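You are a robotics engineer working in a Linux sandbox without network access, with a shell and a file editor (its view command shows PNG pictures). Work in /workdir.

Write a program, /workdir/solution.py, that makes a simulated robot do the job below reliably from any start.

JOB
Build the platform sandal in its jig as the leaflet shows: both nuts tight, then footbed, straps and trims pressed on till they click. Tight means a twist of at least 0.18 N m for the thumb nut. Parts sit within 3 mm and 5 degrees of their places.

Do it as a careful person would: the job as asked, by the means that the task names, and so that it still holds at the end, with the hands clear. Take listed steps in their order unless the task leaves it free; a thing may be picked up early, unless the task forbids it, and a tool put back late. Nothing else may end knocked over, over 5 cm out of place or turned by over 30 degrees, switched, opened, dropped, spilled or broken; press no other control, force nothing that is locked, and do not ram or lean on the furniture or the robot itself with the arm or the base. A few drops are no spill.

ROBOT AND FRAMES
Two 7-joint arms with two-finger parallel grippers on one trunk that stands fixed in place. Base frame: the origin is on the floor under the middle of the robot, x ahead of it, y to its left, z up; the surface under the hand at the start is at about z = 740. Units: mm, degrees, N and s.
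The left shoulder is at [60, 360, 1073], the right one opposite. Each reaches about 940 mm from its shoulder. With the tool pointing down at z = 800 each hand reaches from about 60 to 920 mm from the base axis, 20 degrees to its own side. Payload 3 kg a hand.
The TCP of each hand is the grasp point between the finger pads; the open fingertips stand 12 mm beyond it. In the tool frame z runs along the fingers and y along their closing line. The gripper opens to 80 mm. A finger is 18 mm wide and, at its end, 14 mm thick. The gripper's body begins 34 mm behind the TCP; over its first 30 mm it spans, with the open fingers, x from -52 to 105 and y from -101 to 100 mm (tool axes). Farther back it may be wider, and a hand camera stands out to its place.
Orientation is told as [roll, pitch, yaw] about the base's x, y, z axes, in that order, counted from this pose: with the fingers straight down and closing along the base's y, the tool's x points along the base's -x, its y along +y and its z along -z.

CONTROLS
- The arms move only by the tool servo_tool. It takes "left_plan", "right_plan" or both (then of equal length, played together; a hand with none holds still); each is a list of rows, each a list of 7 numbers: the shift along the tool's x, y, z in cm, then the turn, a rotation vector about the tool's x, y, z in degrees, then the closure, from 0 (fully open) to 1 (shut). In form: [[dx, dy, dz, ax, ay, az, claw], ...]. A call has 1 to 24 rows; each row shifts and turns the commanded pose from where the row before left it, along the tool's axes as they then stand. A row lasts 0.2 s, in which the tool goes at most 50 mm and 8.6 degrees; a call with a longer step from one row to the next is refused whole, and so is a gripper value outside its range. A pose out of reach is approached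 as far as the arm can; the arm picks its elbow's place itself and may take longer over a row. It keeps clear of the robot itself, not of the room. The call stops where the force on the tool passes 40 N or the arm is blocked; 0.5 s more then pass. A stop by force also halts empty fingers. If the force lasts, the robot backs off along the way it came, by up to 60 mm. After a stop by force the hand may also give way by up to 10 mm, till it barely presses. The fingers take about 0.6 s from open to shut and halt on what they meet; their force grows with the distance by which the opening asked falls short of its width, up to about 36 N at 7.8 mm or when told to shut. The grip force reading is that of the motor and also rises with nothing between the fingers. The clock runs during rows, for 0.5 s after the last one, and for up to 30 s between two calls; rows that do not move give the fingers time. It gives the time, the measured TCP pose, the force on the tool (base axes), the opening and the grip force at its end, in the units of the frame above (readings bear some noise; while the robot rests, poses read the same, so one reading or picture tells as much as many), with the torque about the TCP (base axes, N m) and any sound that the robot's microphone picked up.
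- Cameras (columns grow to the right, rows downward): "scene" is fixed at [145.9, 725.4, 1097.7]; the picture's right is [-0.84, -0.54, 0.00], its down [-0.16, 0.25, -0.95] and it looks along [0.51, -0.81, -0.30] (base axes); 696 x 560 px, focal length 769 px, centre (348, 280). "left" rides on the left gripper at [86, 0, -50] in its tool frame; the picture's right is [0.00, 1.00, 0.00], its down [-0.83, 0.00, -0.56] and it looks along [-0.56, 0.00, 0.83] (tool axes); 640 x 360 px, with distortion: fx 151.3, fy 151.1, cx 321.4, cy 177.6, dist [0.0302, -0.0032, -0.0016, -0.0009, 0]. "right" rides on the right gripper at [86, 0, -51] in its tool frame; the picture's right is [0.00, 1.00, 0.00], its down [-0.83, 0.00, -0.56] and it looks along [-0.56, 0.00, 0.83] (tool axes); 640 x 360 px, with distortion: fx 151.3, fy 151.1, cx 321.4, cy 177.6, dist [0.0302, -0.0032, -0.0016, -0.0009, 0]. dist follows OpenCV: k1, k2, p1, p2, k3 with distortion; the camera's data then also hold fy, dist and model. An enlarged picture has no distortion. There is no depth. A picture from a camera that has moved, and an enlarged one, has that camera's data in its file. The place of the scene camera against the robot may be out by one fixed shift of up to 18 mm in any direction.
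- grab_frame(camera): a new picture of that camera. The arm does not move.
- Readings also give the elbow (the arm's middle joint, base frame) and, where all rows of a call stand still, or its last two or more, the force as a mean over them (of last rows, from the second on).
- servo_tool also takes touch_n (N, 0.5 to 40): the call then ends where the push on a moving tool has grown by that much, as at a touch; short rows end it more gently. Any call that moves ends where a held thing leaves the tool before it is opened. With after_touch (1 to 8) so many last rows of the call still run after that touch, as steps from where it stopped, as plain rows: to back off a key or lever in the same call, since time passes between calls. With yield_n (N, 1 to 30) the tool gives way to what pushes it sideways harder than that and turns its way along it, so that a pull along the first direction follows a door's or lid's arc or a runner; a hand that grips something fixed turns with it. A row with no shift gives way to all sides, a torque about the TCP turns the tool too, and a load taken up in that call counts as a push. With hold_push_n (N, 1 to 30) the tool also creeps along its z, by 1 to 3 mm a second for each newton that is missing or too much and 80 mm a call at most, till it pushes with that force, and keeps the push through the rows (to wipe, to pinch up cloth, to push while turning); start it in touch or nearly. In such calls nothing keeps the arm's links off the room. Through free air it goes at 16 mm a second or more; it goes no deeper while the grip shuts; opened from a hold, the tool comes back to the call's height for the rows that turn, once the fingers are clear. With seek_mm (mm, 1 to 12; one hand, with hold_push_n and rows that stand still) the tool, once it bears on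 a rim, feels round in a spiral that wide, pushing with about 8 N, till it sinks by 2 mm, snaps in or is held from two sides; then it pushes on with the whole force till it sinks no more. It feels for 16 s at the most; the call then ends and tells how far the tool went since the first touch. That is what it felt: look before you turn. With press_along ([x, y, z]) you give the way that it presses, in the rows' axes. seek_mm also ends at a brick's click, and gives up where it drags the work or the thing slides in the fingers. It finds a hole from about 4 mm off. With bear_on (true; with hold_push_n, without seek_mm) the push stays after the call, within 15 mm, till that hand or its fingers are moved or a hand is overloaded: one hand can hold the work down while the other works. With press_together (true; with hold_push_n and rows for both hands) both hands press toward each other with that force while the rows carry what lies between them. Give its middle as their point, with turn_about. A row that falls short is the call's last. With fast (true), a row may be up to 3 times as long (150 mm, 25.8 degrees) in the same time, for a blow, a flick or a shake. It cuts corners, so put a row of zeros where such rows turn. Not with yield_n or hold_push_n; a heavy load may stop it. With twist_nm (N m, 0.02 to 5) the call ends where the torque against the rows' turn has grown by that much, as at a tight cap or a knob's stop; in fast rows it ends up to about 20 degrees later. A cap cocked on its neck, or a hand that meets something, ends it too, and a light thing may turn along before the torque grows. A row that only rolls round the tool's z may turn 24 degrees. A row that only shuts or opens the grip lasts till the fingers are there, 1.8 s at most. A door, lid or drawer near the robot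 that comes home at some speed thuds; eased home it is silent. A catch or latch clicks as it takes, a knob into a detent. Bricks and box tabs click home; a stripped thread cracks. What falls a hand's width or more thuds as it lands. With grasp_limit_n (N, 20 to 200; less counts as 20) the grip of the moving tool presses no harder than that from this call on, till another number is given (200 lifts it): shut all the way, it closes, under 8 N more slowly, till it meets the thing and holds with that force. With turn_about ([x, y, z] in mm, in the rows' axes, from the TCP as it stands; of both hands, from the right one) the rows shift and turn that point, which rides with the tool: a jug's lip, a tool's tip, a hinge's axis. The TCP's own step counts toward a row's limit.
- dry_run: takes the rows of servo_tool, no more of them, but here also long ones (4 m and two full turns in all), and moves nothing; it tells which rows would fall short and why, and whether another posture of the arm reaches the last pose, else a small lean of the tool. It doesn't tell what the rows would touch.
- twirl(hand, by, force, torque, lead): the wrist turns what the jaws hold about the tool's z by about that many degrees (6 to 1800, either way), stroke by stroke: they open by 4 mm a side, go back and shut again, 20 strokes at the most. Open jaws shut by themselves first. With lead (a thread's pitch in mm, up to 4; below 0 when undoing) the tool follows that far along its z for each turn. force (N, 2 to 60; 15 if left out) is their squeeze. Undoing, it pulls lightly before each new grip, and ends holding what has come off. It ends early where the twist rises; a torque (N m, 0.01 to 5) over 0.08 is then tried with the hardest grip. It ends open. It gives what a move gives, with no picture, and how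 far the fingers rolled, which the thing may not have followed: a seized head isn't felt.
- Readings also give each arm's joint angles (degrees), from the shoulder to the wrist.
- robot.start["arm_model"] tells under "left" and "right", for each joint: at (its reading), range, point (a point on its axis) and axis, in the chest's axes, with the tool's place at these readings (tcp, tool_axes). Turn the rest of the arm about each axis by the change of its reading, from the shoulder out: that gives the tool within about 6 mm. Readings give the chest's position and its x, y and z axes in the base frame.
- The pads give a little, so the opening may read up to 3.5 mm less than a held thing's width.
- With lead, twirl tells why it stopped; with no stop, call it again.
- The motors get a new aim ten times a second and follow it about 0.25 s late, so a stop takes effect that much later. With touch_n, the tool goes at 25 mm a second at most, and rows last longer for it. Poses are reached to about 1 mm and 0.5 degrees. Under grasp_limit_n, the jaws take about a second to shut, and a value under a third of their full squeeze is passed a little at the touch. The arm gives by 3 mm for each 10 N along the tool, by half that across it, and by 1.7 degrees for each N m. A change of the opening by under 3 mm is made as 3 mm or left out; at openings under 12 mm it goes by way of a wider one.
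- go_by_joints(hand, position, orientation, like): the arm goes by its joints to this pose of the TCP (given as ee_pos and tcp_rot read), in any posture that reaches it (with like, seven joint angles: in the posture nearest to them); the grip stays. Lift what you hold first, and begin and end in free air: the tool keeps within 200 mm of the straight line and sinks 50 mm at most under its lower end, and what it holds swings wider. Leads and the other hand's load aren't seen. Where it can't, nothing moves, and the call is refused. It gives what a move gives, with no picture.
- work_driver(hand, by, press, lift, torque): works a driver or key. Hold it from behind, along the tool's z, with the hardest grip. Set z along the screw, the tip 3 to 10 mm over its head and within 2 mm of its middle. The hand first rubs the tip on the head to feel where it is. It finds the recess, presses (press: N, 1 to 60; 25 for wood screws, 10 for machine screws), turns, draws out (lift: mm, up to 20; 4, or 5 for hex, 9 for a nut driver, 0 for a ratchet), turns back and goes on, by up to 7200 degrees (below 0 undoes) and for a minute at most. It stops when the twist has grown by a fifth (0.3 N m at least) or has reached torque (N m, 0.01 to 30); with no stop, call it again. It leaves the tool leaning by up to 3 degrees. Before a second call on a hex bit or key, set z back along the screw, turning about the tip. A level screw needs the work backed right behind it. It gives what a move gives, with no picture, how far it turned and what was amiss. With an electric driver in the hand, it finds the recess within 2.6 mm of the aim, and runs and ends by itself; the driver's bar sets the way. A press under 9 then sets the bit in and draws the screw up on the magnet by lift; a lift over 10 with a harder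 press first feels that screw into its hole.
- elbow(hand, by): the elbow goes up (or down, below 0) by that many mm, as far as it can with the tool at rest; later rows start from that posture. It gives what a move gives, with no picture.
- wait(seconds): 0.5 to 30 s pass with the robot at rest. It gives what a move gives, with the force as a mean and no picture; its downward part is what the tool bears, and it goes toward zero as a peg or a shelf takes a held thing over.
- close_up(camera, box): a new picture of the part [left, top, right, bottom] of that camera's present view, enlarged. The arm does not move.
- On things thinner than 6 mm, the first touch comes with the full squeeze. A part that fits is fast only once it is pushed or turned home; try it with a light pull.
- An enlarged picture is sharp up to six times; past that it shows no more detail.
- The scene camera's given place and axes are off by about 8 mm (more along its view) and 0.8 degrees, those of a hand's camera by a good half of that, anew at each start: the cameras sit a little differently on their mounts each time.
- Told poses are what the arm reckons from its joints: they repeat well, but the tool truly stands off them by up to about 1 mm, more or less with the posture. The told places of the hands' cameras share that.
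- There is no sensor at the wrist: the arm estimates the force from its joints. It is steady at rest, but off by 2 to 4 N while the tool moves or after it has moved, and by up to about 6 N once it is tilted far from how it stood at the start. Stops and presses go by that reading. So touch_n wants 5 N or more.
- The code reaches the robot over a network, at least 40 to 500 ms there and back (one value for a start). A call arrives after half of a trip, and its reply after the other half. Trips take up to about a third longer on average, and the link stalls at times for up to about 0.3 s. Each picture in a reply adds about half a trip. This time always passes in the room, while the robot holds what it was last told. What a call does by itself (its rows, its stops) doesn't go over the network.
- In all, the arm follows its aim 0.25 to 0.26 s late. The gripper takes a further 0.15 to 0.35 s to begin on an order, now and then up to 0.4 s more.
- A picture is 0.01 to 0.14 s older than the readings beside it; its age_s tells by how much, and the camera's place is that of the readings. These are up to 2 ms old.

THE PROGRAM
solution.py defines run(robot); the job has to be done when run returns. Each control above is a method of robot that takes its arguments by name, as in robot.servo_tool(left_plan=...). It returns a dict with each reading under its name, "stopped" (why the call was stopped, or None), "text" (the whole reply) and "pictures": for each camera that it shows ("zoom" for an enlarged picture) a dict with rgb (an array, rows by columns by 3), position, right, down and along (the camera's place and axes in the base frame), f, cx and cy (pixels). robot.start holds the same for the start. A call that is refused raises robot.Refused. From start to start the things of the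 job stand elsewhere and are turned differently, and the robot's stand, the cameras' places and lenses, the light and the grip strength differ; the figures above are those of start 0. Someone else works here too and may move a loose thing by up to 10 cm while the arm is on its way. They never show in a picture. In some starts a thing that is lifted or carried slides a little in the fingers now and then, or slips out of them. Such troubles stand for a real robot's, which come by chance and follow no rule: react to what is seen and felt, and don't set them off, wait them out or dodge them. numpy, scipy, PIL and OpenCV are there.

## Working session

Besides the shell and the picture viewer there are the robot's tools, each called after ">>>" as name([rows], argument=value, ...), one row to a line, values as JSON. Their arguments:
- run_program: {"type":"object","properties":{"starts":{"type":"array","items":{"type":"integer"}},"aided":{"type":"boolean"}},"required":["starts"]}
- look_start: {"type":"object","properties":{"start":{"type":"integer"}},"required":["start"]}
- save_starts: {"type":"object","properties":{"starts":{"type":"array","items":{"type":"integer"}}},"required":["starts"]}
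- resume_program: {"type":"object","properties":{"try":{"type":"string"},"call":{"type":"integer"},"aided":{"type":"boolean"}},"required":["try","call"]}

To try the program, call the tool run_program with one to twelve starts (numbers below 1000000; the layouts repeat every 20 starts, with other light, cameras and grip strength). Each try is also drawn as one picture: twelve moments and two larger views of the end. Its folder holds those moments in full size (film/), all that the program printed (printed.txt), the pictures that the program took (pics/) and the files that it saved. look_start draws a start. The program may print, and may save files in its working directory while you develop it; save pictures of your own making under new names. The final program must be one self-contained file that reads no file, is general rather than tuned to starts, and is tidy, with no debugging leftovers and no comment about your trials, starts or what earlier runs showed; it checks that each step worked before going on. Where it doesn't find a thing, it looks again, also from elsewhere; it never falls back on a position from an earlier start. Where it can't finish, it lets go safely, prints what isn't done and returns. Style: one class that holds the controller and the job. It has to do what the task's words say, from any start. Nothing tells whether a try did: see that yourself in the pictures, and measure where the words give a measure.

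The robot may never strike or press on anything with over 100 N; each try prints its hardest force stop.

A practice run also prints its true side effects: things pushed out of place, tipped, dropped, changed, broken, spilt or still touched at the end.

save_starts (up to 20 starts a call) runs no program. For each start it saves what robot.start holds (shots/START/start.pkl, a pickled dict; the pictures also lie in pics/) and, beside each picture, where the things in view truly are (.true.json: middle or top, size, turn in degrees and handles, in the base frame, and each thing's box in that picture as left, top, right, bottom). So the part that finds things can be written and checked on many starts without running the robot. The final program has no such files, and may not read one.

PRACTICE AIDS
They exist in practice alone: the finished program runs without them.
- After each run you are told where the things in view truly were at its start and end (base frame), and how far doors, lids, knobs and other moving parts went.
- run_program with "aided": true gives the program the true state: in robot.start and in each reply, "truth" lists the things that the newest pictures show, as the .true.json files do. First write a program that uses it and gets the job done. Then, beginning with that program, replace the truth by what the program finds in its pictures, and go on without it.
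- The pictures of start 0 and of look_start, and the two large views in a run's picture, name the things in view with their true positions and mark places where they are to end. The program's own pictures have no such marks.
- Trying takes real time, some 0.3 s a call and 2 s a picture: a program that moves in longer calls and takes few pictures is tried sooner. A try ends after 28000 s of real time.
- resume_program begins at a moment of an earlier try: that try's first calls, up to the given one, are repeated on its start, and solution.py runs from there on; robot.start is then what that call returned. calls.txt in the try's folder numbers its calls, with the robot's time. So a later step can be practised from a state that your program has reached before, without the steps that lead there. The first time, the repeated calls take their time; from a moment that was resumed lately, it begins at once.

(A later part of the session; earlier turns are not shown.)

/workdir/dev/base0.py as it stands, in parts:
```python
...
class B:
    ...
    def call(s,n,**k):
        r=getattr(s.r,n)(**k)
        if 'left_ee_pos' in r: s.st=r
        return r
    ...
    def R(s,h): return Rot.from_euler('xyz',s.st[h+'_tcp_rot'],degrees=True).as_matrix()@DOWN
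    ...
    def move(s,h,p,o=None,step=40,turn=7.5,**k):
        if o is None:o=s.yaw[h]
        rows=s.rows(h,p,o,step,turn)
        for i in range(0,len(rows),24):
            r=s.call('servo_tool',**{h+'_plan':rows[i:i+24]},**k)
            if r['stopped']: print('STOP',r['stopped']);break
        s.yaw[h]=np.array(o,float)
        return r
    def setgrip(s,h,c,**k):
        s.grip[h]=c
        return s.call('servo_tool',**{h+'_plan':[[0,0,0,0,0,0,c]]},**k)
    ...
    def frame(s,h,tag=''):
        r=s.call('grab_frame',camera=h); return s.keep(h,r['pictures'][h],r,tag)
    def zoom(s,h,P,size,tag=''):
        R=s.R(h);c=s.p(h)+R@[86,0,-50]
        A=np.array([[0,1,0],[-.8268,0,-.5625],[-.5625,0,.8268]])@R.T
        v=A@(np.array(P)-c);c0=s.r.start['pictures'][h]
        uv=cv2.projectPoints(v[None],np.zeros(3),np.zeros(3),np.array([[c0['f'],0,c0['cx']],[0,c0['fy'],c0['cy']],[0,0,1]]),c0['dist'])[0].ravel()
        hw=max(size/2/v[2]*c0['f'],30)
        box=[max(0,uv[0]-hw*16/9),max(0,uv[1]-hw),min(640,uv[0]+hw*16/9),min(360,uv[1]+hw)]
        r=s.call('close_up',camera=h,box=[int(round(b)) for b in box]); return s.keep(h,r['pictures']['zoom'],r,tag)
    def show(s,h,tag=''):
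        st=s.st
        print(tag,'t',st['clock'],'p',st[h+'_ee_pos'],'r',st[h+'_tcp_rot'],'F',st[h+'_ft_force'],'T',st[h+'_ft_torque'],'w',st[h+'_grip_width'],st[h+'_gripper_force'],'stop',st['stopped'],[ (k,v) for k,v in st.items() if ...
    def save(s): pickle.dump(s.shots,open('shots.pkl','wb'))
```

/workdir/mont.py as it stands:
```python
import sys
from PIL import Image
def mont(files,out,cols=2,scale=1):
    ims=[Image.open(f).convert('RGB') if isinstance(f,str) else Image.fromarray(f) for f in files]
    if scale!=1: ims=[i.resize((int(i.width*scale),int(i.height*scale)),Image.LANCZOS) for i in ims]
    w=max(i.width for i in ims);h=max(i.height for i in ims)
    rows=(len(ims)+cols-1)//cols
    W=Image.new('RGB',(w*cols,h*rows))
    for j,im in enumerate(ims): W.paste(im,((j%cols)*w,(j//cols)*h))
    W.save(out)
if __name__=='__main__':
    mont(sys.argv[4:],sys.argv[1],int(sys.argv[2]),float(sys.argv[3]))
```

>>> run_program(starts=[3,4], aided=true)

```text
start 3: the program ran to its end; ended at 179 s after 163 calls; force stops 0; side effects: none; picture: runs/005_start3/film.png
truly, at the start (base frame, mm): platform layer middle [655.0, 260.0, 756.0], turned 0.0 degrees; platform layer middle [655.0, -210.0, 756.0], turned 0.0 degrees; platform layer middle [655.0, -320.0, 756.0], turned 0.0 degrees; platform layer middle [655.0, 150.0, 756.0], turned 0.0 degrees; platform layer middle [655.0, 370.0, 756.0], turned 0.0 degrees; thumb nut middle [655.0, 56.0, 755.0], turned 175.0 degrees; thumb nut middle [690.0, -120.0, 755.0], turned 90.0 degrees; sandal footbed middle [655.0, -430.0, 758.0], turned 0.0 degrees; toe strap middle [756.0, 13.0, 763.0], turned 162.0 degrees; instep strap middle [763.0, -88.0, 791.0], turned 0.0 degrees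; daisy trim middle [690.0, -2.0, 758.0], turned 90.0 degrees; strap button middle [648.0, -113.0, 757.0], turned -85.0 degrees; sandal outsole middle [580.0, -30.0, 789.0], turned -90.0 degrees; sandal project board middle [655.0, -30.0, 748.0], turned -90.0 degrees; napkin middle [641.0, 561.0, 756.0], its own corners [[777.0, 559.0, 741.0], [677.0, 519.0, 742.0], [551.0, 622.0, 741.0], [657.0, 683.0, 741.0]], 31% lying open
truly, at the end (base frame, mm): platform layer middle [655.0, 260.0, 756.0], turned 0.0 degrees; platform layer middle [655.0, -210.0, 756.0], turned 0.0 degrees; platform layer middle [655.0, -320.0, 756.0], turned 0.0 degrees; platform layer middle [655.0, 150.0, 756.0], turned 0.0 degrees; platform layer middle [655.0, 370.0, 756.0], turned 0.0 degrees; thumb nut middle [655.0, 56.0, 755.0], turned 175.0 degrees; thumb nut middle [690.0, -120.0, 755.0], turned 90.0 degrees; sandal footbed middle [655.0, -430.0, 758.0], turned 0.0 degrees; toe strap middle [756.0, 13.0, 763.0], turned 162.0 degrees; instep strap middle [763.0, -88.0, 791.0], turned 0.0 degrees; daisy trim middle [690.0, -2.0, 758.0], turned 90.0 degrees; strap button middle [648.0, -113.0, 757.0], turned -85.0 degrees; sandal outsole middle [580.0, -30.0, 789.0], turned -90.0 degrees; napkin middle [641.0, 561.0, 756.0], its own corners [[777.0, 559.0, 741.0], [677.0, 519.0, 742.0], [551.0, 622.0, 741.0], [657.0, 683.0, 741.0]], 31% lying open; sandal project board middle [655.0, -30.0, 748.0], turned -90.0 degrees
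168.8287284374237

start 4: the program ran to its end; ended at 156 s after 163 calls; force stops 0; side effects: none; picture: runs/005_start4/film.png
truly, at the start (base frame, mm): platform layer middle [655.0, 160.0, 756.0], turned 0.0 degrees; platform layer middle [655.0, -310.0, 756.0], turned 0.0 degrees; platform layer middle [655.0, -420.0, 756.0], turned 0.0 degrees; platform layer middle [655.0, 50.0, 756.0], turned 0.0 degrees; platform layer middle [655.0, 270.0, 756.0], turned 0.0 degrees; thumb nut middle [690.0, -40.0, 755.0], turned 90.0 degrees; thumb nut middle [661.0, -224.0, 755.0], turned 88.0 degrees; sandal footbed middle [655.0, -530.0, 758.0], turned 0.0 degrees; toe strap middle [763.0, -72.0, 778.0], turned 0.0 degrees; instep strap middle [770.0, -151.0, 763.0], turned -96.0 degrees; daisy trim middle [657.0, -108.0, 758.0], turned 165.0 degrees; strap button middle [690.0, -158.0, 757.0], turned 90.0 degrees; sandal outsole middle [580.0, -130.0, 789.0], turned -90.0 degrees; sandal project board middle [655.0, -130.0, 748.0], turned -90.0 degrees; napkin middle [640.0, 461.0, 756.0], its own corners [[776.0, 460.0, 741.0], [677.0, 420.0, 742.0], [550.0, 522.0, 741.0], [656.0, 583.0, 741.0]], 31% lying open; sandal leaflet middle [925.0, -130.0, 873.0], turned -90.0 degrees
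truly, at the end (base frame, mm): platform layer middle [655.0, 160.0, 756.0], turned 0.0 degrees; platform layer middle [655.0, -310.0, 756.0], turned 0.0 degrees; platform layer middle [655.0, -420.0, 756.0], turned 0.0 degrees; platform layer middle [655.0, 50.0, 756.0], turned 0.0 degrees; platform layer middle [655.0, 270.0, 756.0], turned 0.0 degrees; thumb nut middle [690.0, -40.0, 755.0], turned 90.0 degrees; thumb nut middle [661.0, -224.0, 755.0], turned 88.0 degrees; sandal footbed middle [655.0, -530.0, 758.0], turned 0.0 degrees; toe strap middle [763.0, -72.0, 778.0], turned 0.0 degrees; instep strap middle [770.0, -151.0, 763.0], turned -96.0 degrees; daisy trim middle [657.0, -108.0, 758.0], turned 165.0 degrees; strap button middle [690.0, -158.0, 757.0], turned 90.0 degrees; sandal outsole middle [580.0, -130.0, 789.0], turned -90.0 degrees; napkin middle [640.0, 461.0, 756.0], its own corners [[776.0, 460.0, 741.0], [677.0, 420.0, 742.0], [550.0, 522.0, 741.0], [656.0, 583.0, 741.0]], 31% lying open; sandal project board middle [655.0, -130.0, 748.0], turned -90.0 degrees
153.04110884666443
```

```bash
cd /workdir; ls runs; tail -n2 runs/*start3/printed.txt runs/*start4/printed.txt
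```

```text
002_start1
003_start0
004_start0
005_start3
005_start4
==> runs/005_start3/printed.txt <==
168.8287284374237

==> runs/005_start4/printed.txt <==
153.04110884666443
```

```bash
cd /workdir; cat > dev/vt.py <<'E'
import numpy as np, cv2, pickle
from scipy.spatial.transform import Rotation as Rot
from scipy.optimize import least_squares
np.set_printoptions(precision=2,suppress=True,linewidth=160)
def rv(v): return Rot.from_rotvec(np.radians(v)).as_matrix()
def cam(s,c=np.zeros(6)):
    A=np.array([s['right'],s['down'],s['along']]).T
    U,_,V=np.linalg.svd(A);A=U@V
    return np.array(s['position'])+s['R']@c[:3],A@rv(c[3:6])
def proj(s,P,c=np.zeros(6)):
    o,A=cam(s,c);v=(np.asarray(P,float)-o)@A
    f=s['f']*(1+c[6]) if len(c)>6 else s['f']
    return np.stack([s['cx']+f*v[...,0]/v[...,2],s['cy']+f*v[...,1]/v[...,2]],-1)
def back(s,uv,z,c=np.zeros(6)):
    o,A=cam(s,c);uv=np.asarray(uv,float)
    d=np.stack([(uv[...,0]-s['cx'])/s['f'],(uv[...,1]-s['cy'])/s['f'],np.ones(uv.shape[:-1])],-1)@A.T
    return o+d*((z-o[2])/d[...,2])[...,None]
def ortho(s,ctr,half,res,c=np.zeros(6),ex=(1,0,0),ey=(0,1,0)):
    xs=np.arange(-half[0],half[0]+1e-6,res);ys=np.arange(-half[1],half[1]+1e-6,res)
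    X,Y=np.meshgrid(xs,ys)
    P=np.array(ctr)+X[...,None]*np.array(ex)+Y[...,None]*np.array(ey)
    uv=proj(s,P,c).astype(np.float32)
    return cv2.remap(s['rgb'],uv[...,0],uv[...,1],cv2.INTER_CUBIC),xs,ys
def hole(s,P,c=np.zeros(6)):
    uv=proj(s,P,c)
    if not(25<uv[0]<615 and 25<uv[1]<333): return None
    im,xs,ys=ortho(s,P,(18,18),0.1,c)
    g=cv2.GaussianBlur(im[...,0].astype(np.float32),(0,0),1.5)
    top=np.median(g)
    m=(g<top*0.82).astype(np.uint8)
    n,l,st,ce=cv2.connectedComponentsWithStats(m)
    for k in range(1,n):
        if 4000<st[k,4]<11000 and abs(st[k,2]-st[k,3])<15:
            c0=ce[k];a=np.linspace(0,2*np.pi,48,endpoint=False);r=np.arange(30,65,0.5)
            pr=cv2.remap(g,(c0[0]+np.cos(a)[:,None]*r).astype(np.float32),(c0[1]+np.sin(a)[:,None]*r).astype(np.float32),cv2.INTER_LINEAR)
            rr=r[np.argmax(np.gradient(pr,axis=1),1)]
            A=np.c_[np.ones(48),np.cos(a),np.sin(a)]
            f=least_squares(lambda x:A@x-rr,[45,0,0],loss='soft_l1').x
            Q=np.array(P)+[xs[0]+(c0[0]+f[1])*.1,ys[0]+(c0[1]+f[2])*.1,0]
            return proj(s,Q,c),f[0]*.2,Q
E
cat > dev/cal1.py <<'E'
from vt import *
out={}
for run,oy in(('005_start3',-30),('005_start4',-130)):
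  S=pickle.load(open(f'/workdir/runs/{run}/shots.pkl','rb'))
  for h,sg in(('right',-1),('left',1)):
    L=np.array([655,oy+180*sg,762.]);obs=[]
    for i,s in enumerate(S):
        if s['hand']==h and s['tag']=='cal':
            for k,x in enumerate((-85,20)):
                r=hole(s,L+[x,0,0])
                if r is not None: obs.append((s,k,r[0],r[1],i))
    def res(x):
        c=x[:6];H=x[6:].reshape(2,3)
        return np.concatenate([(back(s,uv,H[k,2],c)-H[k])[:2] for s,k,uv,_,_ in obs])
    f=least_squares(res,np.r_[np.zeros(6),L+[-85,0,0],L+[20,0,0]])
    print(run,h,len(obs),'cal',f.x[:6],'holes',f.x[6:].reshape(2,3)-L,'dia',np.median([o[3] for o in obs]),'rms',np.sqrt(np.mean(f.fun**2)))
    print(np.c_[[o[4] for o in obs],f.fun.reshape(-1,2)].T)
    out[run,h]=f.x[:6]
pickle.dump(out,open('/workdir/dev/cal1.pkl','wb'))
E
cd dev; python3 cal1.py
```

```text
005_start3 right 29 cal [-5.27  5.1   4.59 -0.41 -0.24  0.36] holes [[-81.9   -0.09  -0.47]
 [ 21.81  -0.08  -0.54]] dia 9.42825359984488 rms 0.13274134114773423
[[ 0.    0.    1.    2.    2.    3.    3.    4.    4.    5.    5.    6.    6.    7.    7.    8.    8.    9.    9.   10.   10.   11.   11.   12.   12.   13.
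  13.   14.   14.  ]
 [ 0.04 -0.15  0.06  0.25  0.16 -0.14 -0.06 -0.01 -0.13  0.06 -0.18 -0.04  0.02 -0.06  0.11  0.03  0.15  0.05  0.12 -0.13  0.17 -0.03 -0.06  0.23  0.04 -0.11
  -0.08 -0.15 -0.16]
 [-0.13 -0.18  0.13  0.1   0.09 -0.17 -0.26  0.11 -0.01  0.09  0.07  0.18  0.    0.17  0.16  0.    0.07 -0.03 -0.06 -0.1  -0.06 -0.12  0.07 -0.27 -0.26  0.26
   0.23 -0.09  0.01]]
005_start3 left 30 cal [ 4.03 -3.36 -9.48  0.06 -0.07 -0.01] holes [[-82.19  -0.48   0.28]
 [ 21.65  -0.62  -0.06]] dia 8.982280244236605 rms 0.14776582939604285
[[44.   44.   45.   45.   46.   46.   47.   47.   48.   48.   49.   49.   50.   50.   51.   51.   52.   52.   53.   53.   54.   54.   55.   55.   56.   56.
  57.   57.   58.   58.  ]
 [-0.14 -0.27  0.28  0.15 -0.13 -0.18  0.04  0.07  0.09 -0.19 -0.1  -0.22  0.15  0.17  0.05  0.23 -0.04  0.09 -0.37 -0.18  0.12  0.22 -0.11 -0.02 -0.02 -0.08
  -0.06 -0.03  0.24  0.25]
 [-0.2  -0.12 -0.07 -0.12 -0.15 -0.07  0.15  0.17  0.19  0.2  -0.07 -0.04 -0.15 -0.01 -0.07 -0.1   0.13  0.09 -0.08 -0.12  0.06  0.02  0.29  0.13 -0.    0.07
   0.08  0.06 -0.11 -0.17]]
005_start4 right 30 cal [-4.92  4.91 -1.04  0.06  0.37  0.09] holes [[-82.22   0.07  -0.89]
 [ 21.62   0.01  -1.03]] dia 9.235477539843505 rms 0.1296263261293066
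[[ 0.    0.    1.    1.    2.    2.    3.    3.    4.    4.    5.    5.    6.    6.    7.    7.    8.    8.    9.    9.   10.   10.   11.   11.   12.   12.
  13.   13.   14.   14.  ]
 [ 0.18  0.11  0.09  0.11  0.04 -0.01  0.2   0.24 -0.09 -0.3   0.09  0.11 -0.05 -0.06 -0.21 -0.09 -0.11 -0.01 -0.1  -0.04 -0.17 -0.01 -0.01 -0.15  0.22  0.15
   0.2   0.04 -0.27 -0.12]
 [-0.02 -0.07  0.01 -0.04 -0.14 -0.11  0.07  0.08  0.04  0.02 -0.14 -0.1  -0.06 -0.17  0.16  0.11  0.    0.05 -0.17 -0.11 -0.14 -0.11 -0.1   0.03  0.15  0.1
   0.26  0.19  0.08  0.13]]
005_start4 left 30 cal [  4.66   3.79 -11.63  -0.24   0.28   0.25] holes [[-82.91   0.45   0.28]
 [ 21.05   0.24   0.12]] dia 8.649068104425977 rms 0.1365174374640862
[[44.   44.   45.   45.   46.   46.   47.   47.   48.   48.   49.   49.   50.   50.   51.   51.   52.   52.   53.   53.   54.   54.   55.   55.   56.   56.
  57.   57.   58.   58.  ]
 [-0.07 -0.12 -0.16 -0.23  0.11 -0.03  0.07  0.07  0.07 -0.03  0.19  0.14 -0.1   0.03 -0.16 -0.04 -0.13 -0.02  0.11  0.37 -0.   -0.09 -0.21 -0.13  0.46  0.19
  -0.06 -0.16 -0.11  0.05]
 [ 0.14  0.19  0.13  0.1  -0.09 -0.   -0.09 -0.06  0.25  0.12 -0.12 -0.18 -0.12  0.03  0.09  0.1  -0.04 -0.01 -0.1  -0.09  0.11  0.04  0.04 -0.08 -0.03 -0.
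  -0.02  0.03 -0.16 -0.19]]
```

```bash
cd /workdir/dev; cat > shp.py <<'E'
from vt import *
import sys; sys.path.append('..')
from mont import mont
C=pickle.load(open('cal1.pkl','rb'))
S3=pickle.load(open('../runs/005_start3/shots.pkl','rb'));S4=pickle.load(open('../runs/005_start4/shots.pkl','rb'))
print([(i,s['tag']) for i,s in enumerate(S3) if s['tag']!='cal'])
mont([s['rgb'] for s in S3 if s['tag'] in('stud',)][:6]+[s['rgb'] for s in S3 if s['tag'] in('pads',)][:6],'../pics/a.png',3)
mont([s['rgb'] for s in S3+S4 if 'strap' in s['tag']],'../pics/b.png',4,0.75)
E
python3 shp.py
```

```text
[(15, 'pads'), (16, 'pads'), (17, 'pads'), (18, 'pads'), (19, 'jig'), (20, 'stud'), (21, 'stud'), (22, 'jig'), (23, 'stud'), (24, 'stud'), (25, 'jig'), (26, 'stud'), (27, 'stud'), (28, 'jig'), (29, 'stud'), (30, 'stud'), (31, 'jig'), (32, 'stud'), (33, 'stud'), (34, 'toe strap'), (35, 'instep strap'), (36, 'toe strap'), (37, 'instep strap'), (38, 'toe strap'), (39, 'instep strap'), (40, 'toe strap'), (41, 'instep strap'), (42, 'toe strap'), (43, 'instep strap'), (59, 'pads'), (60, 'pads'), (61, 'pads'), (62, 'pads')]
```

View /workdir/pics/a.png

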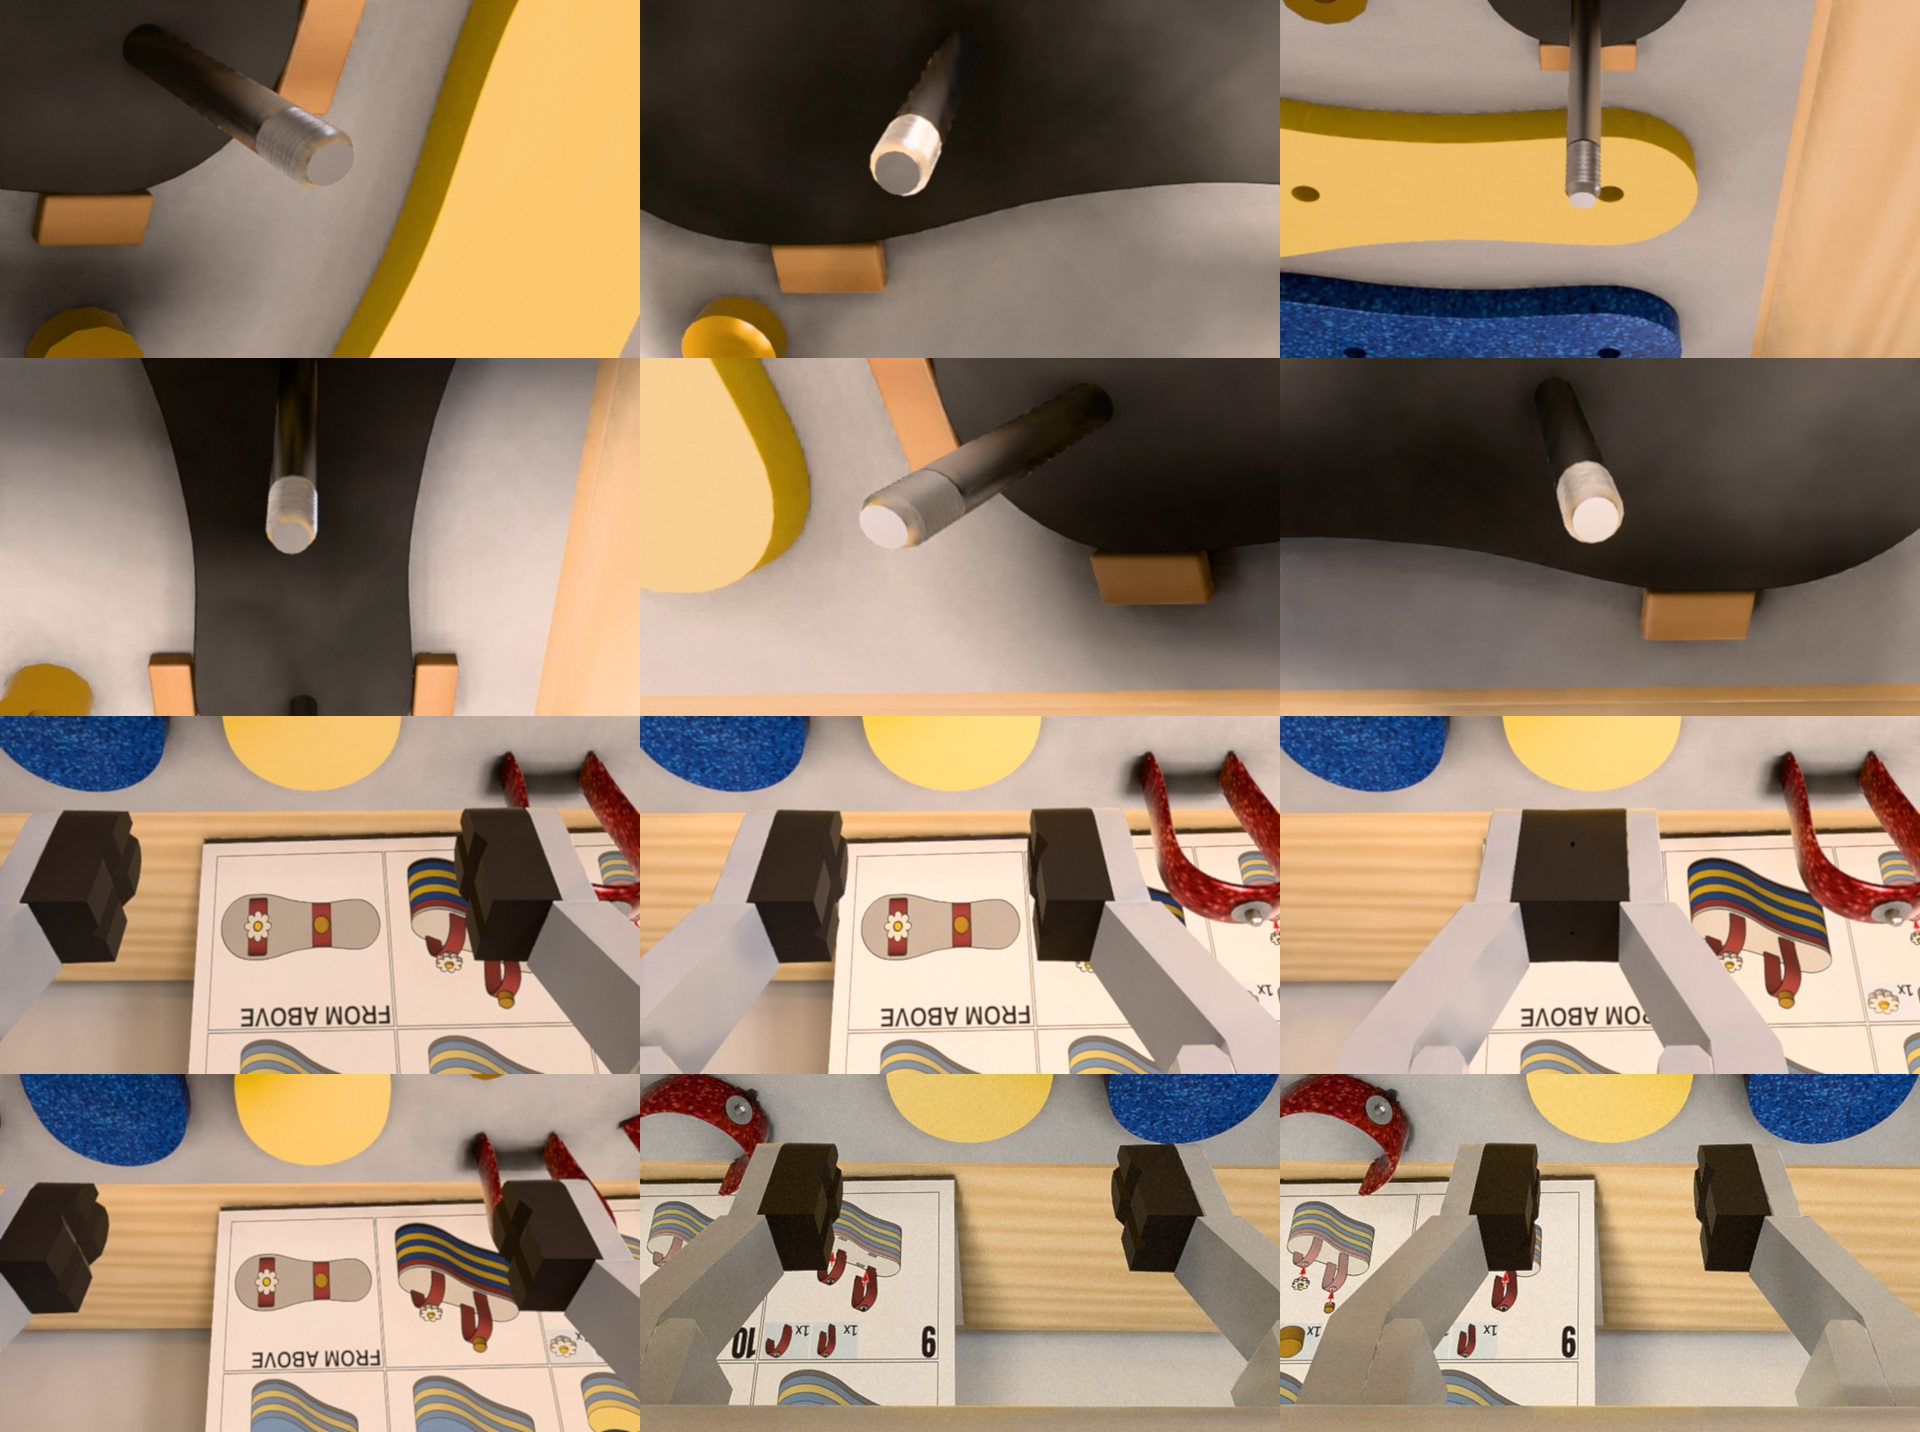

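View /workdir/pics/b.png

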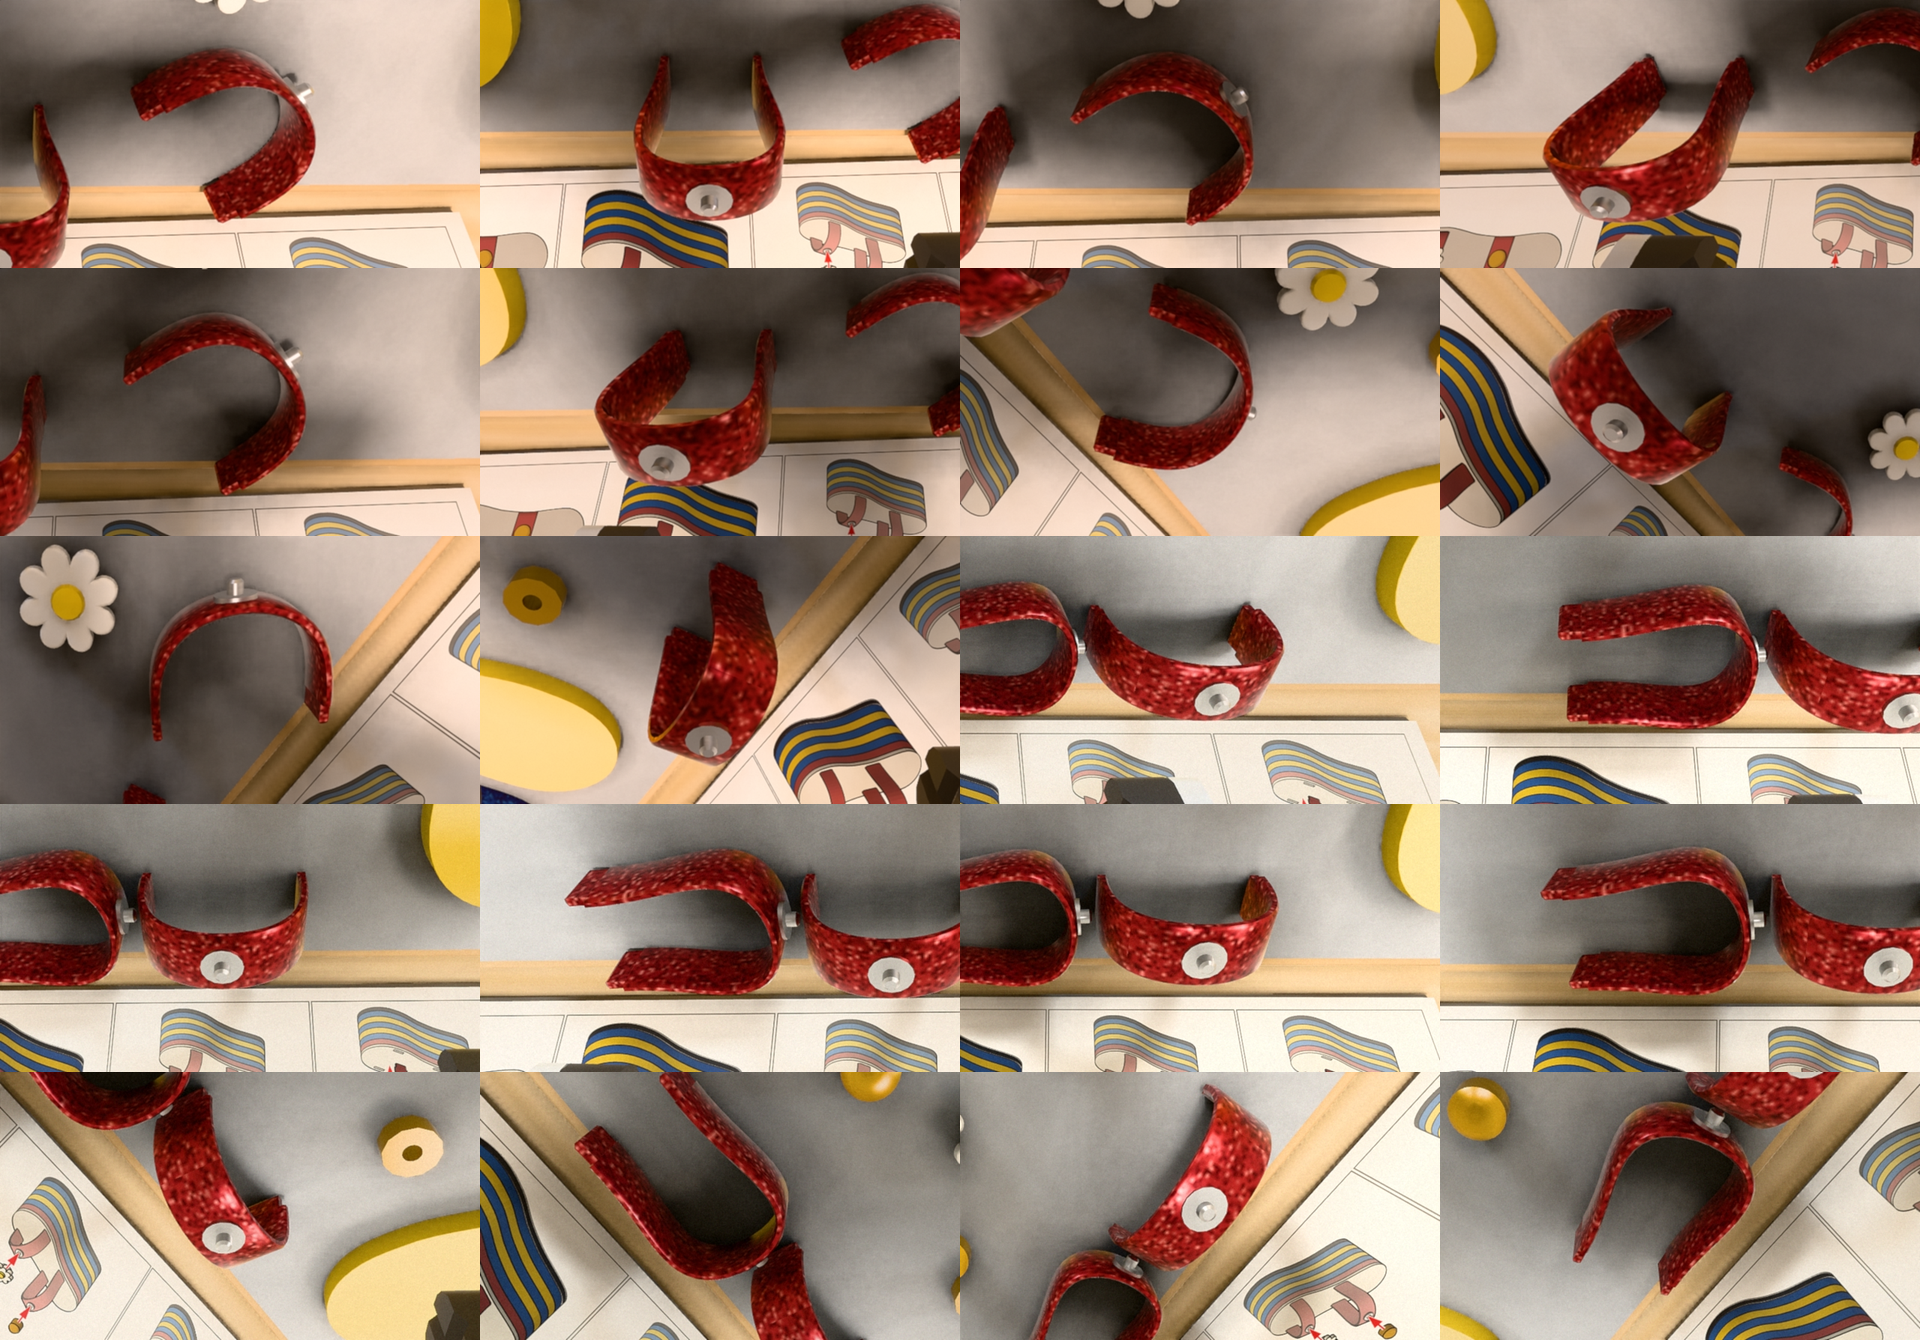

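```bash
cd /workdir/dev; cat > shp2.py <<'E'
from vt import *
import sys; sys.path.append('..')
from mont import mont
C=pickle.load(open('cal1.pkl','rb'))
S3=pickle.load(open('../runs/005_start3/shots.pkl','rb'));S4=pickle.load(open('../runs/005_start4/shots.pkl','rb'))
# outline by far-side silhouettes
pts=[]
for S,run,oy in((S3,'005_start3',-30),(S4,'005_start4',-130)):
  for h,sg in(('right',-1),('left',1)):
    c=C[run,h];L=np.array([655,oy+180*sg,762.])
    obs=[]
    for s in S:
        if s['hand']==h and s['tag']=='cal':
            for k,x in enumerate((-82,22)):
                r=hole(s,L+[x,0,0],c)
                if r is not None: obs.append((s,k,r[0],r[1]))
    f=least_squares(lambda x:np.concatenate([(back(s,uv,x[4],c)-[*x[2*k:2*k+2],0])[:2] for s,k,uv,_ in obs]),np.r_[L[0]-82,L[1],L[0]+22,L[1],762])
    H=f.x[:4].reshape(2,2);z=f.x[4];ex=np.r_[H[1]-H[0],0];print(np.linalg.norm(ex),np.median([o[3] for o in obs]));ex/=np.linalg.norm(ex);ey=np.cross([0,0,1],ex)
    O=np.r_[H.mean(0),z]+30*ex
    for s in S:
        if s['hand']==h and s['tag']=='cal':
            im,xs,ys=ortho(s,O,(120,50),0.2,c,ex,ey)
            im=im.astype(np.float32);ye=(im[...,0]+im[...,1])/2-im[...,2]
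            ye=cv2.GaussianBlur(ye/(im.sum(2)/3+10),(0,0),1.5)
            valid=cv2.erode((im.sum(2)>0).astype(np.uint8),np.ones((25,25)))
            m=(ye>0.4).astype(np.uint8)
            cs=cv2.findContours(m,cv2.RETR_EXTERNAL,cv2.CHAIN_APPROX_NONE)[0];k=max(cs,key=len)[:,0].astype(float)
            from scipy.ndimage import gaussian_filter1d as g1,map_coordinates as mc
            k=g1(k,8,axis=0,mode='wrap');t=np.gradient(k,axis=0);n=np.c_[-t[:,1],t[:,0]];n/=np.linalg.norm(n,axis=1)[:,None]
            k=k[::6];n=n[::6]
            if np.mean(np.sum(n*(k-k.mean(0)),1))<0:n=-n
            r=np.arange(-8,8.1,.25);P=k[:,None]+n[:,None]*r[None,:,None]
            pr=mc(ye,[P[...,1],P[...,0]],order=1);k=k+n*r[np.argmin(np.gradient(pr,axis=1),1)][:,None]
            ok=valid[np.clip(k[:,1].astype(int),0,500),np.clip(k[:,0].astype(int),0,1200)]>0
            q=np.c_[xs[0]+k[:,0]*.2,ys[0]+k[:,1]*.2]
            o,_=cam(s,c);ol=np.array([(o-O)@ex,(o-O)@ey])
            ok&=np.sum(n*(ol-q),1)<-10
            pts.append(q[ok])
P=np.concatenate(pts);np.save('outline_pts.npy',P)
im=np.full((500,1200,3),255,np.uint8)
for p in P: cv2.circle(im,(int((p[0]+120)*5),int((abs(p[1])+5)*5*1.0+0)),1,(255,0,0) if p[1]>0 else (0,0,255))
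cv2.imwrite('../pics/a.png',im[:260])
for x in list(range(-108,110,6)):
    m=abs(P[:,0]-x)<0.5
    print(x,'%.2f %.2f'%(np.median(P[m&(P[:,1]>0),1]),np.median(P[m&(P[:,1]<0),1])),end=' | ')
for y in (0,5,10,15,20):
    m=abs(abs(P[:,1])-y)<0.6
    print('\ny',y,np.median(P[m&(P[:,0]>60),0]),np.median(P[m&(P[:,0]<-60),0]))
E
python3 shp2.py
```

```text
103.7248030936504 9.24160202203355
103.82232462176871 9.424522361121557
103.84027293945529 9.285442733732465
103.93887448545365 9.219574855368347
-108 15.67 -15.72 | -102 22.83 -23.00 | -96 27.15 -27.57 | -90 29.75 -30.10 | -84 31.08 -31.32 | -78 31.21 -31.70 | -72 31.05 -31.51 | -66 30.68 -30.93 | -60 30.08 -30.53 | -54 29.51 -29.92 | -48 28.93 -29.29 | -42 28.33 -28.85 | -36 28.09 -28.53 | -30 27.98 -28.50 | -24 27.98 -28.66 | -18 28.50 -29.14 | -12 29.07 -29.70 | -6 29.73 -30.19 | 0 30.47 -30.89 | 6 31.51 -31.89 | 12 32.69 -33.09 | 18 34.19 -34.35 | 24 35.73 -36.06 | 30 37.15 -37.46 | 36 38.72 -38.93 | 42 39.68 -40.13 | 48 40.61 -41.07 | 54 40.95 -41.69 | 60 41.07 -41.69 | 66 40.88 -41.46 | 72 40.21 -40.95 | 78 39.16 -39.75 | 84 37.27 -38.18 | 90 34.58 -35.35 | 96 30.77 -31.36 | 102 25.00 -25.43 | 108 15.69 -16.98 | 
y 0 106.94700765219892 -112.13567020386816

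y 5 87.73178720235111 -111.84883867244623

y 10 107.80653741604311 -110.53650991342732

y 15 101.27567710511136 -108.42278759961675

y 20 105.26185709442959 -104.85723151346266
```

View /workdir/pics/a.png

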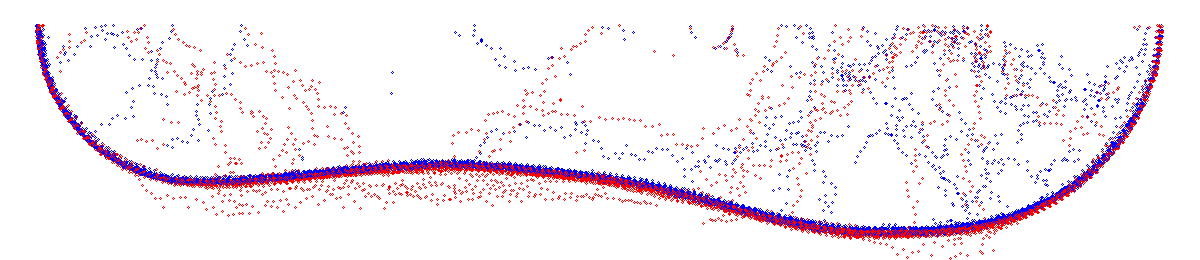

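```bash
cd /workdir; cat dev/base0.py - > solution.py <<'E'
def run(robot):
    b=B(robot);t0=time.time()
    T={}
    for t in robot.start['truth']: T.setdefault(t['name'],[]).append(t)
    o=np.array(T['sandal outsole'][0]['centre']);o[2]=0
    h='right'
    b.move('left',[480,180,1000],[90,0,0])
    b.move('left',[480,120,1000],[90,-50,0])
    for yaw in (0,90,180):
        b.move(h,[480,-220,950],[yaw,0,0])
        b.zoom('left',[480,-220,1010],260,'hand');b.shots[-1].update(op=b.p(h),oR=b.R(h))
    b.move('left',[480,300,1000],[0,0,0])
    L=o+[75-30,-180,0]
    b.move(h,L+[0,0,800],[180,0,0]);b.show(h)
    b.move(h,L+[0,0,770]);b.show(h)
    r=b.move(h,L+[0,0,750],step=2,touch_n=5);b.show(h,'touch');print(r['text'][:300])
    b.call('wait',seconds=0.5);b.show(h,'rest')
    z=b.p(h)[2]
    b.move(h,L+[0,0,z+2]);b.show(h)
    b.setgrip(h,1);b.show(h,'grip')
    b.frame(h,'held')
    b.move(h,L+[0,0,860]);b.show(h)
    b.frame(h,'held')
    P=o+[0,30,0]
    b.move(h,P+[0,0,860],[90,0,0]);b.show(h)
    for i in range(3):
        b.move(h,P+[0,0,846]);b.show(h,'settle')
    b.frame(h,'held')
    r=b.move(h,P+[0,0,820],step=3,touch_n=8);b.show(h,'in')
    b.frame(h,'held')
    r=b.move(h,P+[0,0,760],step=5,touch_n=8);b.show(h,'down')
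    b.frame(h,'held')
    r=b.call('close_up',camera='scene',box=[280,150,520,380])
    b.setgrip(h,0.1);b.show(h,'open')
    b.move(h,P+[0,0,900]);b.frame(h,'after')
    b.save();print(time.time()-t0)
E
```

```text
(no output)
```

>>> run_program(starts=[0], aided=true)

```text
start 0: the program ran to its end; ended at 46 s after 31 calls; force stops 0; side effects: none; picture: runs/006_start0/film.png
truly, at the start (base frame, mm): platform layer middle [655.0, 210.0, 756.0], turned 0.0 degrees; platform layer middle [655.0, -260.0, 756.0], turned 0.0 degrees; platform layer middle [655.0, -370.0, 756.0], turned 0.0 degrees; platform layer middle [655.0, 100.0, 756.0], turned 0.0 degrees; platform layer middle [655.0, 320.0, 756.0], turned 0.0 degrees; thumb nut middle [690.0, 10.0, 755.0], turned 90.0 degrees; thumb nut middle [690.0, -170.0, 755.0], turned 90.0 degrees; sandal footbed middle [655.0, -480.0, 758.0], turned 0.0 degrees; toe strap middle [796.0, -20.0, 763.0], turned -24.0 degrees; instep strap middle [773.0, -100.0, 763.0], turned -179.0 degrees; daisy trim middle [690.0, -52.0, 758.0], turned 90.0 degrees; strap button middle [646.0, -154.0, 757.0], turned 84.0 degrees; sandal outsole middle [580.0, -80.0, 789.0], turned -90.0 degrees; sandal project board middle [655.0, -80.0, 748.0], turned -90.0 degrees; napkin middle [640.0, 511.0, 756.0], its own corners [[776.0, 510.0, 741.0], [677.0, 470.0, 742.0], [550.0, 572.0, 741.0], [656.0, 633.0, 741.0]], 31% lying open
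truly, at the end (base frame, mm): platform layer middle [655.0, 210.0, 756.0], turned 0.0 degrees; platform layer middle [581.0, -81.0, 764.0], turned -90.0 degrees; platform layer middle [655.0, -370.0, 756.0], turned 0.0 degrees; platform layer middle [655.0, 100.0, 756.0], turned 0.0 degrees; platform layer middle [655.0, 320.0, 756.0], turned 0.0 degrees; thumb nut middle [690.0, 10.0, 755.0], turned 90.0 degrees; thumb nut middle [690.0, -170.0, 755.0], turned 90.0 degrees; sandal footbed middle [655.0, -480.0, 758.0], turned 0.0 degrees; toe strap middle [796.0, -20.0, 763.0], turned -26.0 degrees; instep strap middle [773.0, -100.0, 763.0], turned 179.0 degrees; daisy trim middle [690.0, -52.0, 758.0], turned 90.0 degrees; strap button middle [646.0, -154.0, 757.0], turned 84.0 degrees; sandal outsole middle [581.0, -80.0, 789.0], turned -90.0 degrees; sandal project board middle [655.0, -80.0, 748.0], turned -90.0 degrees; sandal leaflet middle [925.0, -80.0, 873.0], turned -90.0 degrees; napkin middle [640.0, 511.0, 756.0], its own corners [[776.0, 510.0, 741.0], [677.0, 470.0, 742.0], [550.0, 572.0, 741.0], [656.0, 633.0, 741.0]], 31% lying open
7, 0.06, 0.04] w 80.2 0.0 stop stopped in row 6 (right hand): the force on the tool changed by as much as was asked; the commanded pose now lies on the row's line, as far along as the tool got []
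clock: 23.2
left_ee_pos: [479.6, 299.9, 999.8]
left_tcp_rot: [0.1, 0.1, -0.2]
left_ft_force: [-2.5, -1.0, 1.8]
left_ft_torque: [0.34, -0.19, -0.03]
left_grip_width: 80.2
left_gripper_force: 0.0
left_joint angles: [1.6, -15.8, 6.5, 147.2, 2.3, 48.6, 6.2]
left_elbow: [53.0, 350.9, 1399.0]
right_ee_pos
rest t 24.4 p [625.6, -260.0, 762.3] r [0.1, 0.2, -179.9] F [0.1, -0.7, 0.8] T [-0.07, 0.07, 0.06] w 80.2 0.0 stop None []
 t 25.4 p [624.3, -259.8, 764.4] r [-0.1, -0.5, -179.9] F [0.1, -1.2, 0.3] T [0.0, 0.11, 0.04] w 80.2 0.2 stop None []
grip t 27.3 p [624.4, -259.8, 764.1] r [-0.1, -0.5, -179.9] F [0.1, -1.3, 0.4] T [0.0, 0.08, 0.05] w 55.5 36.3 stop None []
 t 29.1 p [624.6, -260.2, 859.9] r [0.1, 0.1, 179.6] F [1.7, -0.5, 0.0] T [0.15, 0.27, -0.01] w 55.5 36.6 stop None []
 t 32.7 p [580.0, -49.8, 860.6] r [-0.1, 0.0, 90.5] F [0.1, -0.3, -0.5] T [0.04, -0.02, 0.12] w 55.5 36.1 stop None []
settle t 33.7 p [579.9, -50.4, 845.6] r [-0.1, -0.1, 89.5] F [0.4, 0.0, 0.0] T [0.13, 0.05, 0.12] w 55.5 36.2 stop None []
settle t 34.7 p [579.9, -50.4, 846.5] r [-0.1, -0.2, 90.0] F [0.2, 0.2, -0.2] T [0.11, 0.03, 0.02] w 55.5 36.0 stop None []
settle t 35.7 p [579.5, -49.5, 845.8] r [0.3, 0.1, 90.0] F [0.6, 0.3, -0.2] T [0.12, 0.06, 0.12] w 55.5 35.8 stop None []
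STOP stopped in row 8 (right hand): the force on the tool changed by as much as was asked; the commanded pose now lies on the row's line, as far along as the tool got
in t 38.5 p [579.9, -50.0, 827.7] r [-0.4, 0.2, 90.0] F [0.5, 0.3, -1.4] T [-0.07, 0.06, 0.06] w 55.5 36.0 stop stopped in row 8 (right hand): the force on the tool changed by as much as was asked; the commanded pose now lies on the row's line, as far along as the tool got []
STOP stopped in row 11 (right hand): the force on the tool changed by as much as was asked; the commanded pose now lies on the row's line, as far along as the tool got
down t 42.0 p [580.3, -50.1, 782.1] r [0.3, 0.0, 90.0] F [1.2, 0.0, 0.1] T [-0.02, 0.14, -0.05] w 55.5 36.1 stop stopped in row 11 (right hand): the force on the tool changed by as much as was asked; the commanded pose now lies on the row's line, as far along as the tool got []
open t 44.2 p [580.3, -50.1, 782.1] r [0.3, 0.0, 90.1] F [0.8, 0.2, -0.2] T [-0.05, 0.11, -0.05] w 71.4 0.0 stop None []
65.72601652145386
```

```bash
cd /workdir; d=$(ls -d runs/* | tail -1); cut -c1-300 $d/printed.txt | grep -v '^left\|^chest'; python3 -c "
import pickle,glob
from mont import mont
S=pickle.load(open('$d/shots.pkl','rb'))
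mont([s['rgb'] for s in S]+sorted(glob.glob('$d/pics/*zoom.png'))[-1:],'pics/a.png',3)
"
```

```text
 t 20.0 p [624.9, -259.6, 800.9] r [-0.3, -0.1, -180.0] F [1.4, 0.4, 0.2] T [-0.15, 0.3, 0.02] w 80.2 0.1 stop None []
 t 21.1 p [625.5, -259.6, 769.0] r [0.1, 0.2, -179.9] F [0.7, -0.6, -0.2] T [-0.05, 0.19, -0.04] w 80.2 0.1 stop None []
STOP stopped in row 6 (right hand): the force on the tool changed by as much as was asked; the commanded pose now lies on the row's line, as far along as the tool got
touch t 23.2 p [625.6, -260.2, 762.3] r [0.0, 0.2, -179.9] F [0.1, -0.7, 0.7] T [-0.07, 0.06, 0.04] w 80.2 0.0 stop stopped in row 6 (right hand): the force on the tool changed by as much as was asked; the commanded pose now lies on the row's line, as far along as the tool got []
clock: 23.2
right_ee_pos
rest t 24.4 p [625.6, -260.0, 762.3] r [0.1, 0.2, -179.9] F [0.1, -0.7, 0.8] T [-0.07, 0.07, 0.06] w 80.2 0.0 stop None []
 t 25.4 p [624.3, -259.8, 764.4] r [-0.1, -0.5, -179.9] F [0.1, -1.2, 0.3] T [0.0, 0.11, 0.04] w 80.2 0.2 stop None []
grip t 27.3 p [624.4, -259.8, 764.1] r [-0.1, -0.5, -179.9] F [0.1, -1.3, 0.4] T [0.0, 0.08, 0.05] w 55.5 36.3 stop None []
 t 29.1 p [624.6, -260.2, 859.9] r [0.1, 0.1, 179.6] F [1.7, -0.5, 0.0] T [0.15, 0.27, -0.01] w 55.5 36.6 stop None []
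 t 32.7 p [580.0, -49.8, 860.6] r [-0.1, 0.0, 90.5] F [0.1, -0.3, -0.5] T [0.04, -0.02, 0.12] w 55.5 36.1 stop None []
settle t 33.7 p [579.9, -50.4, 845.6] r [-0.1, -0.1, 89.5] F [0.4, 0.0, 0.0] T [0.13, 0.05, 0.12] w 55.5 36.2 stop None []
settle t 34.7 p [579.9, -50.4, 846.5] r [-0.1, -0.2, 90.0] F [0.2, 0.2, -0.2] T [0.11, 0.03, 0.02] w 55.5 36.0 stop None []
settle t 35.7 p [579.5, -49.5, 845.8] r [0.3, 0.1, 90.0] F [0.6, 0.3, -0.2] T [0.12, 0.06, 0.12] w 55.5 35.8 stop None []
STOP stopped in row 8 (right hand): the force on the tool changed by as much as was asked; the commanded pose now lies on the row's line, as far along as the tool got
in t 38.5 p [579.9, -50.0, 827.7] r [-0.4, 0.2, 90.0] F [0.5, 0.3, -1.4] T [-0.07, 0.06, 0.06] w 55.5 36.0 stop stopped in row 8 (right hand): the force on the tool changed by as much as was asked; the commanded pose now lies on the row's line, as far along as the tool got []
STOP stopped in row 11 (right hand): the force on the tool changed by as much as was asked; the commanded pose now lies on the row's line, as far along as the tool got
down t 42.0 p [580.3, -50.1, 782.1] r [0.3, 0.0, 90.0] F [1.2, 0.0, 0.1] T [-0.02, 0.14, -0.05] w 55.5 36.1 stop stopped in row 11 (right hand): the force on the tool changed by as much as was asked; the commanded pose now lies on the row's line, as far along as the tool got []
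open t 44.2 p [580.3, -50.1, 782.1] r [0.3, 0.0, 90.1] F [0.8, 0.2, -0.2] T [-0.05, 0.11, -0.05] w 71.4 0.0 stop None []
65.72601652145386
```

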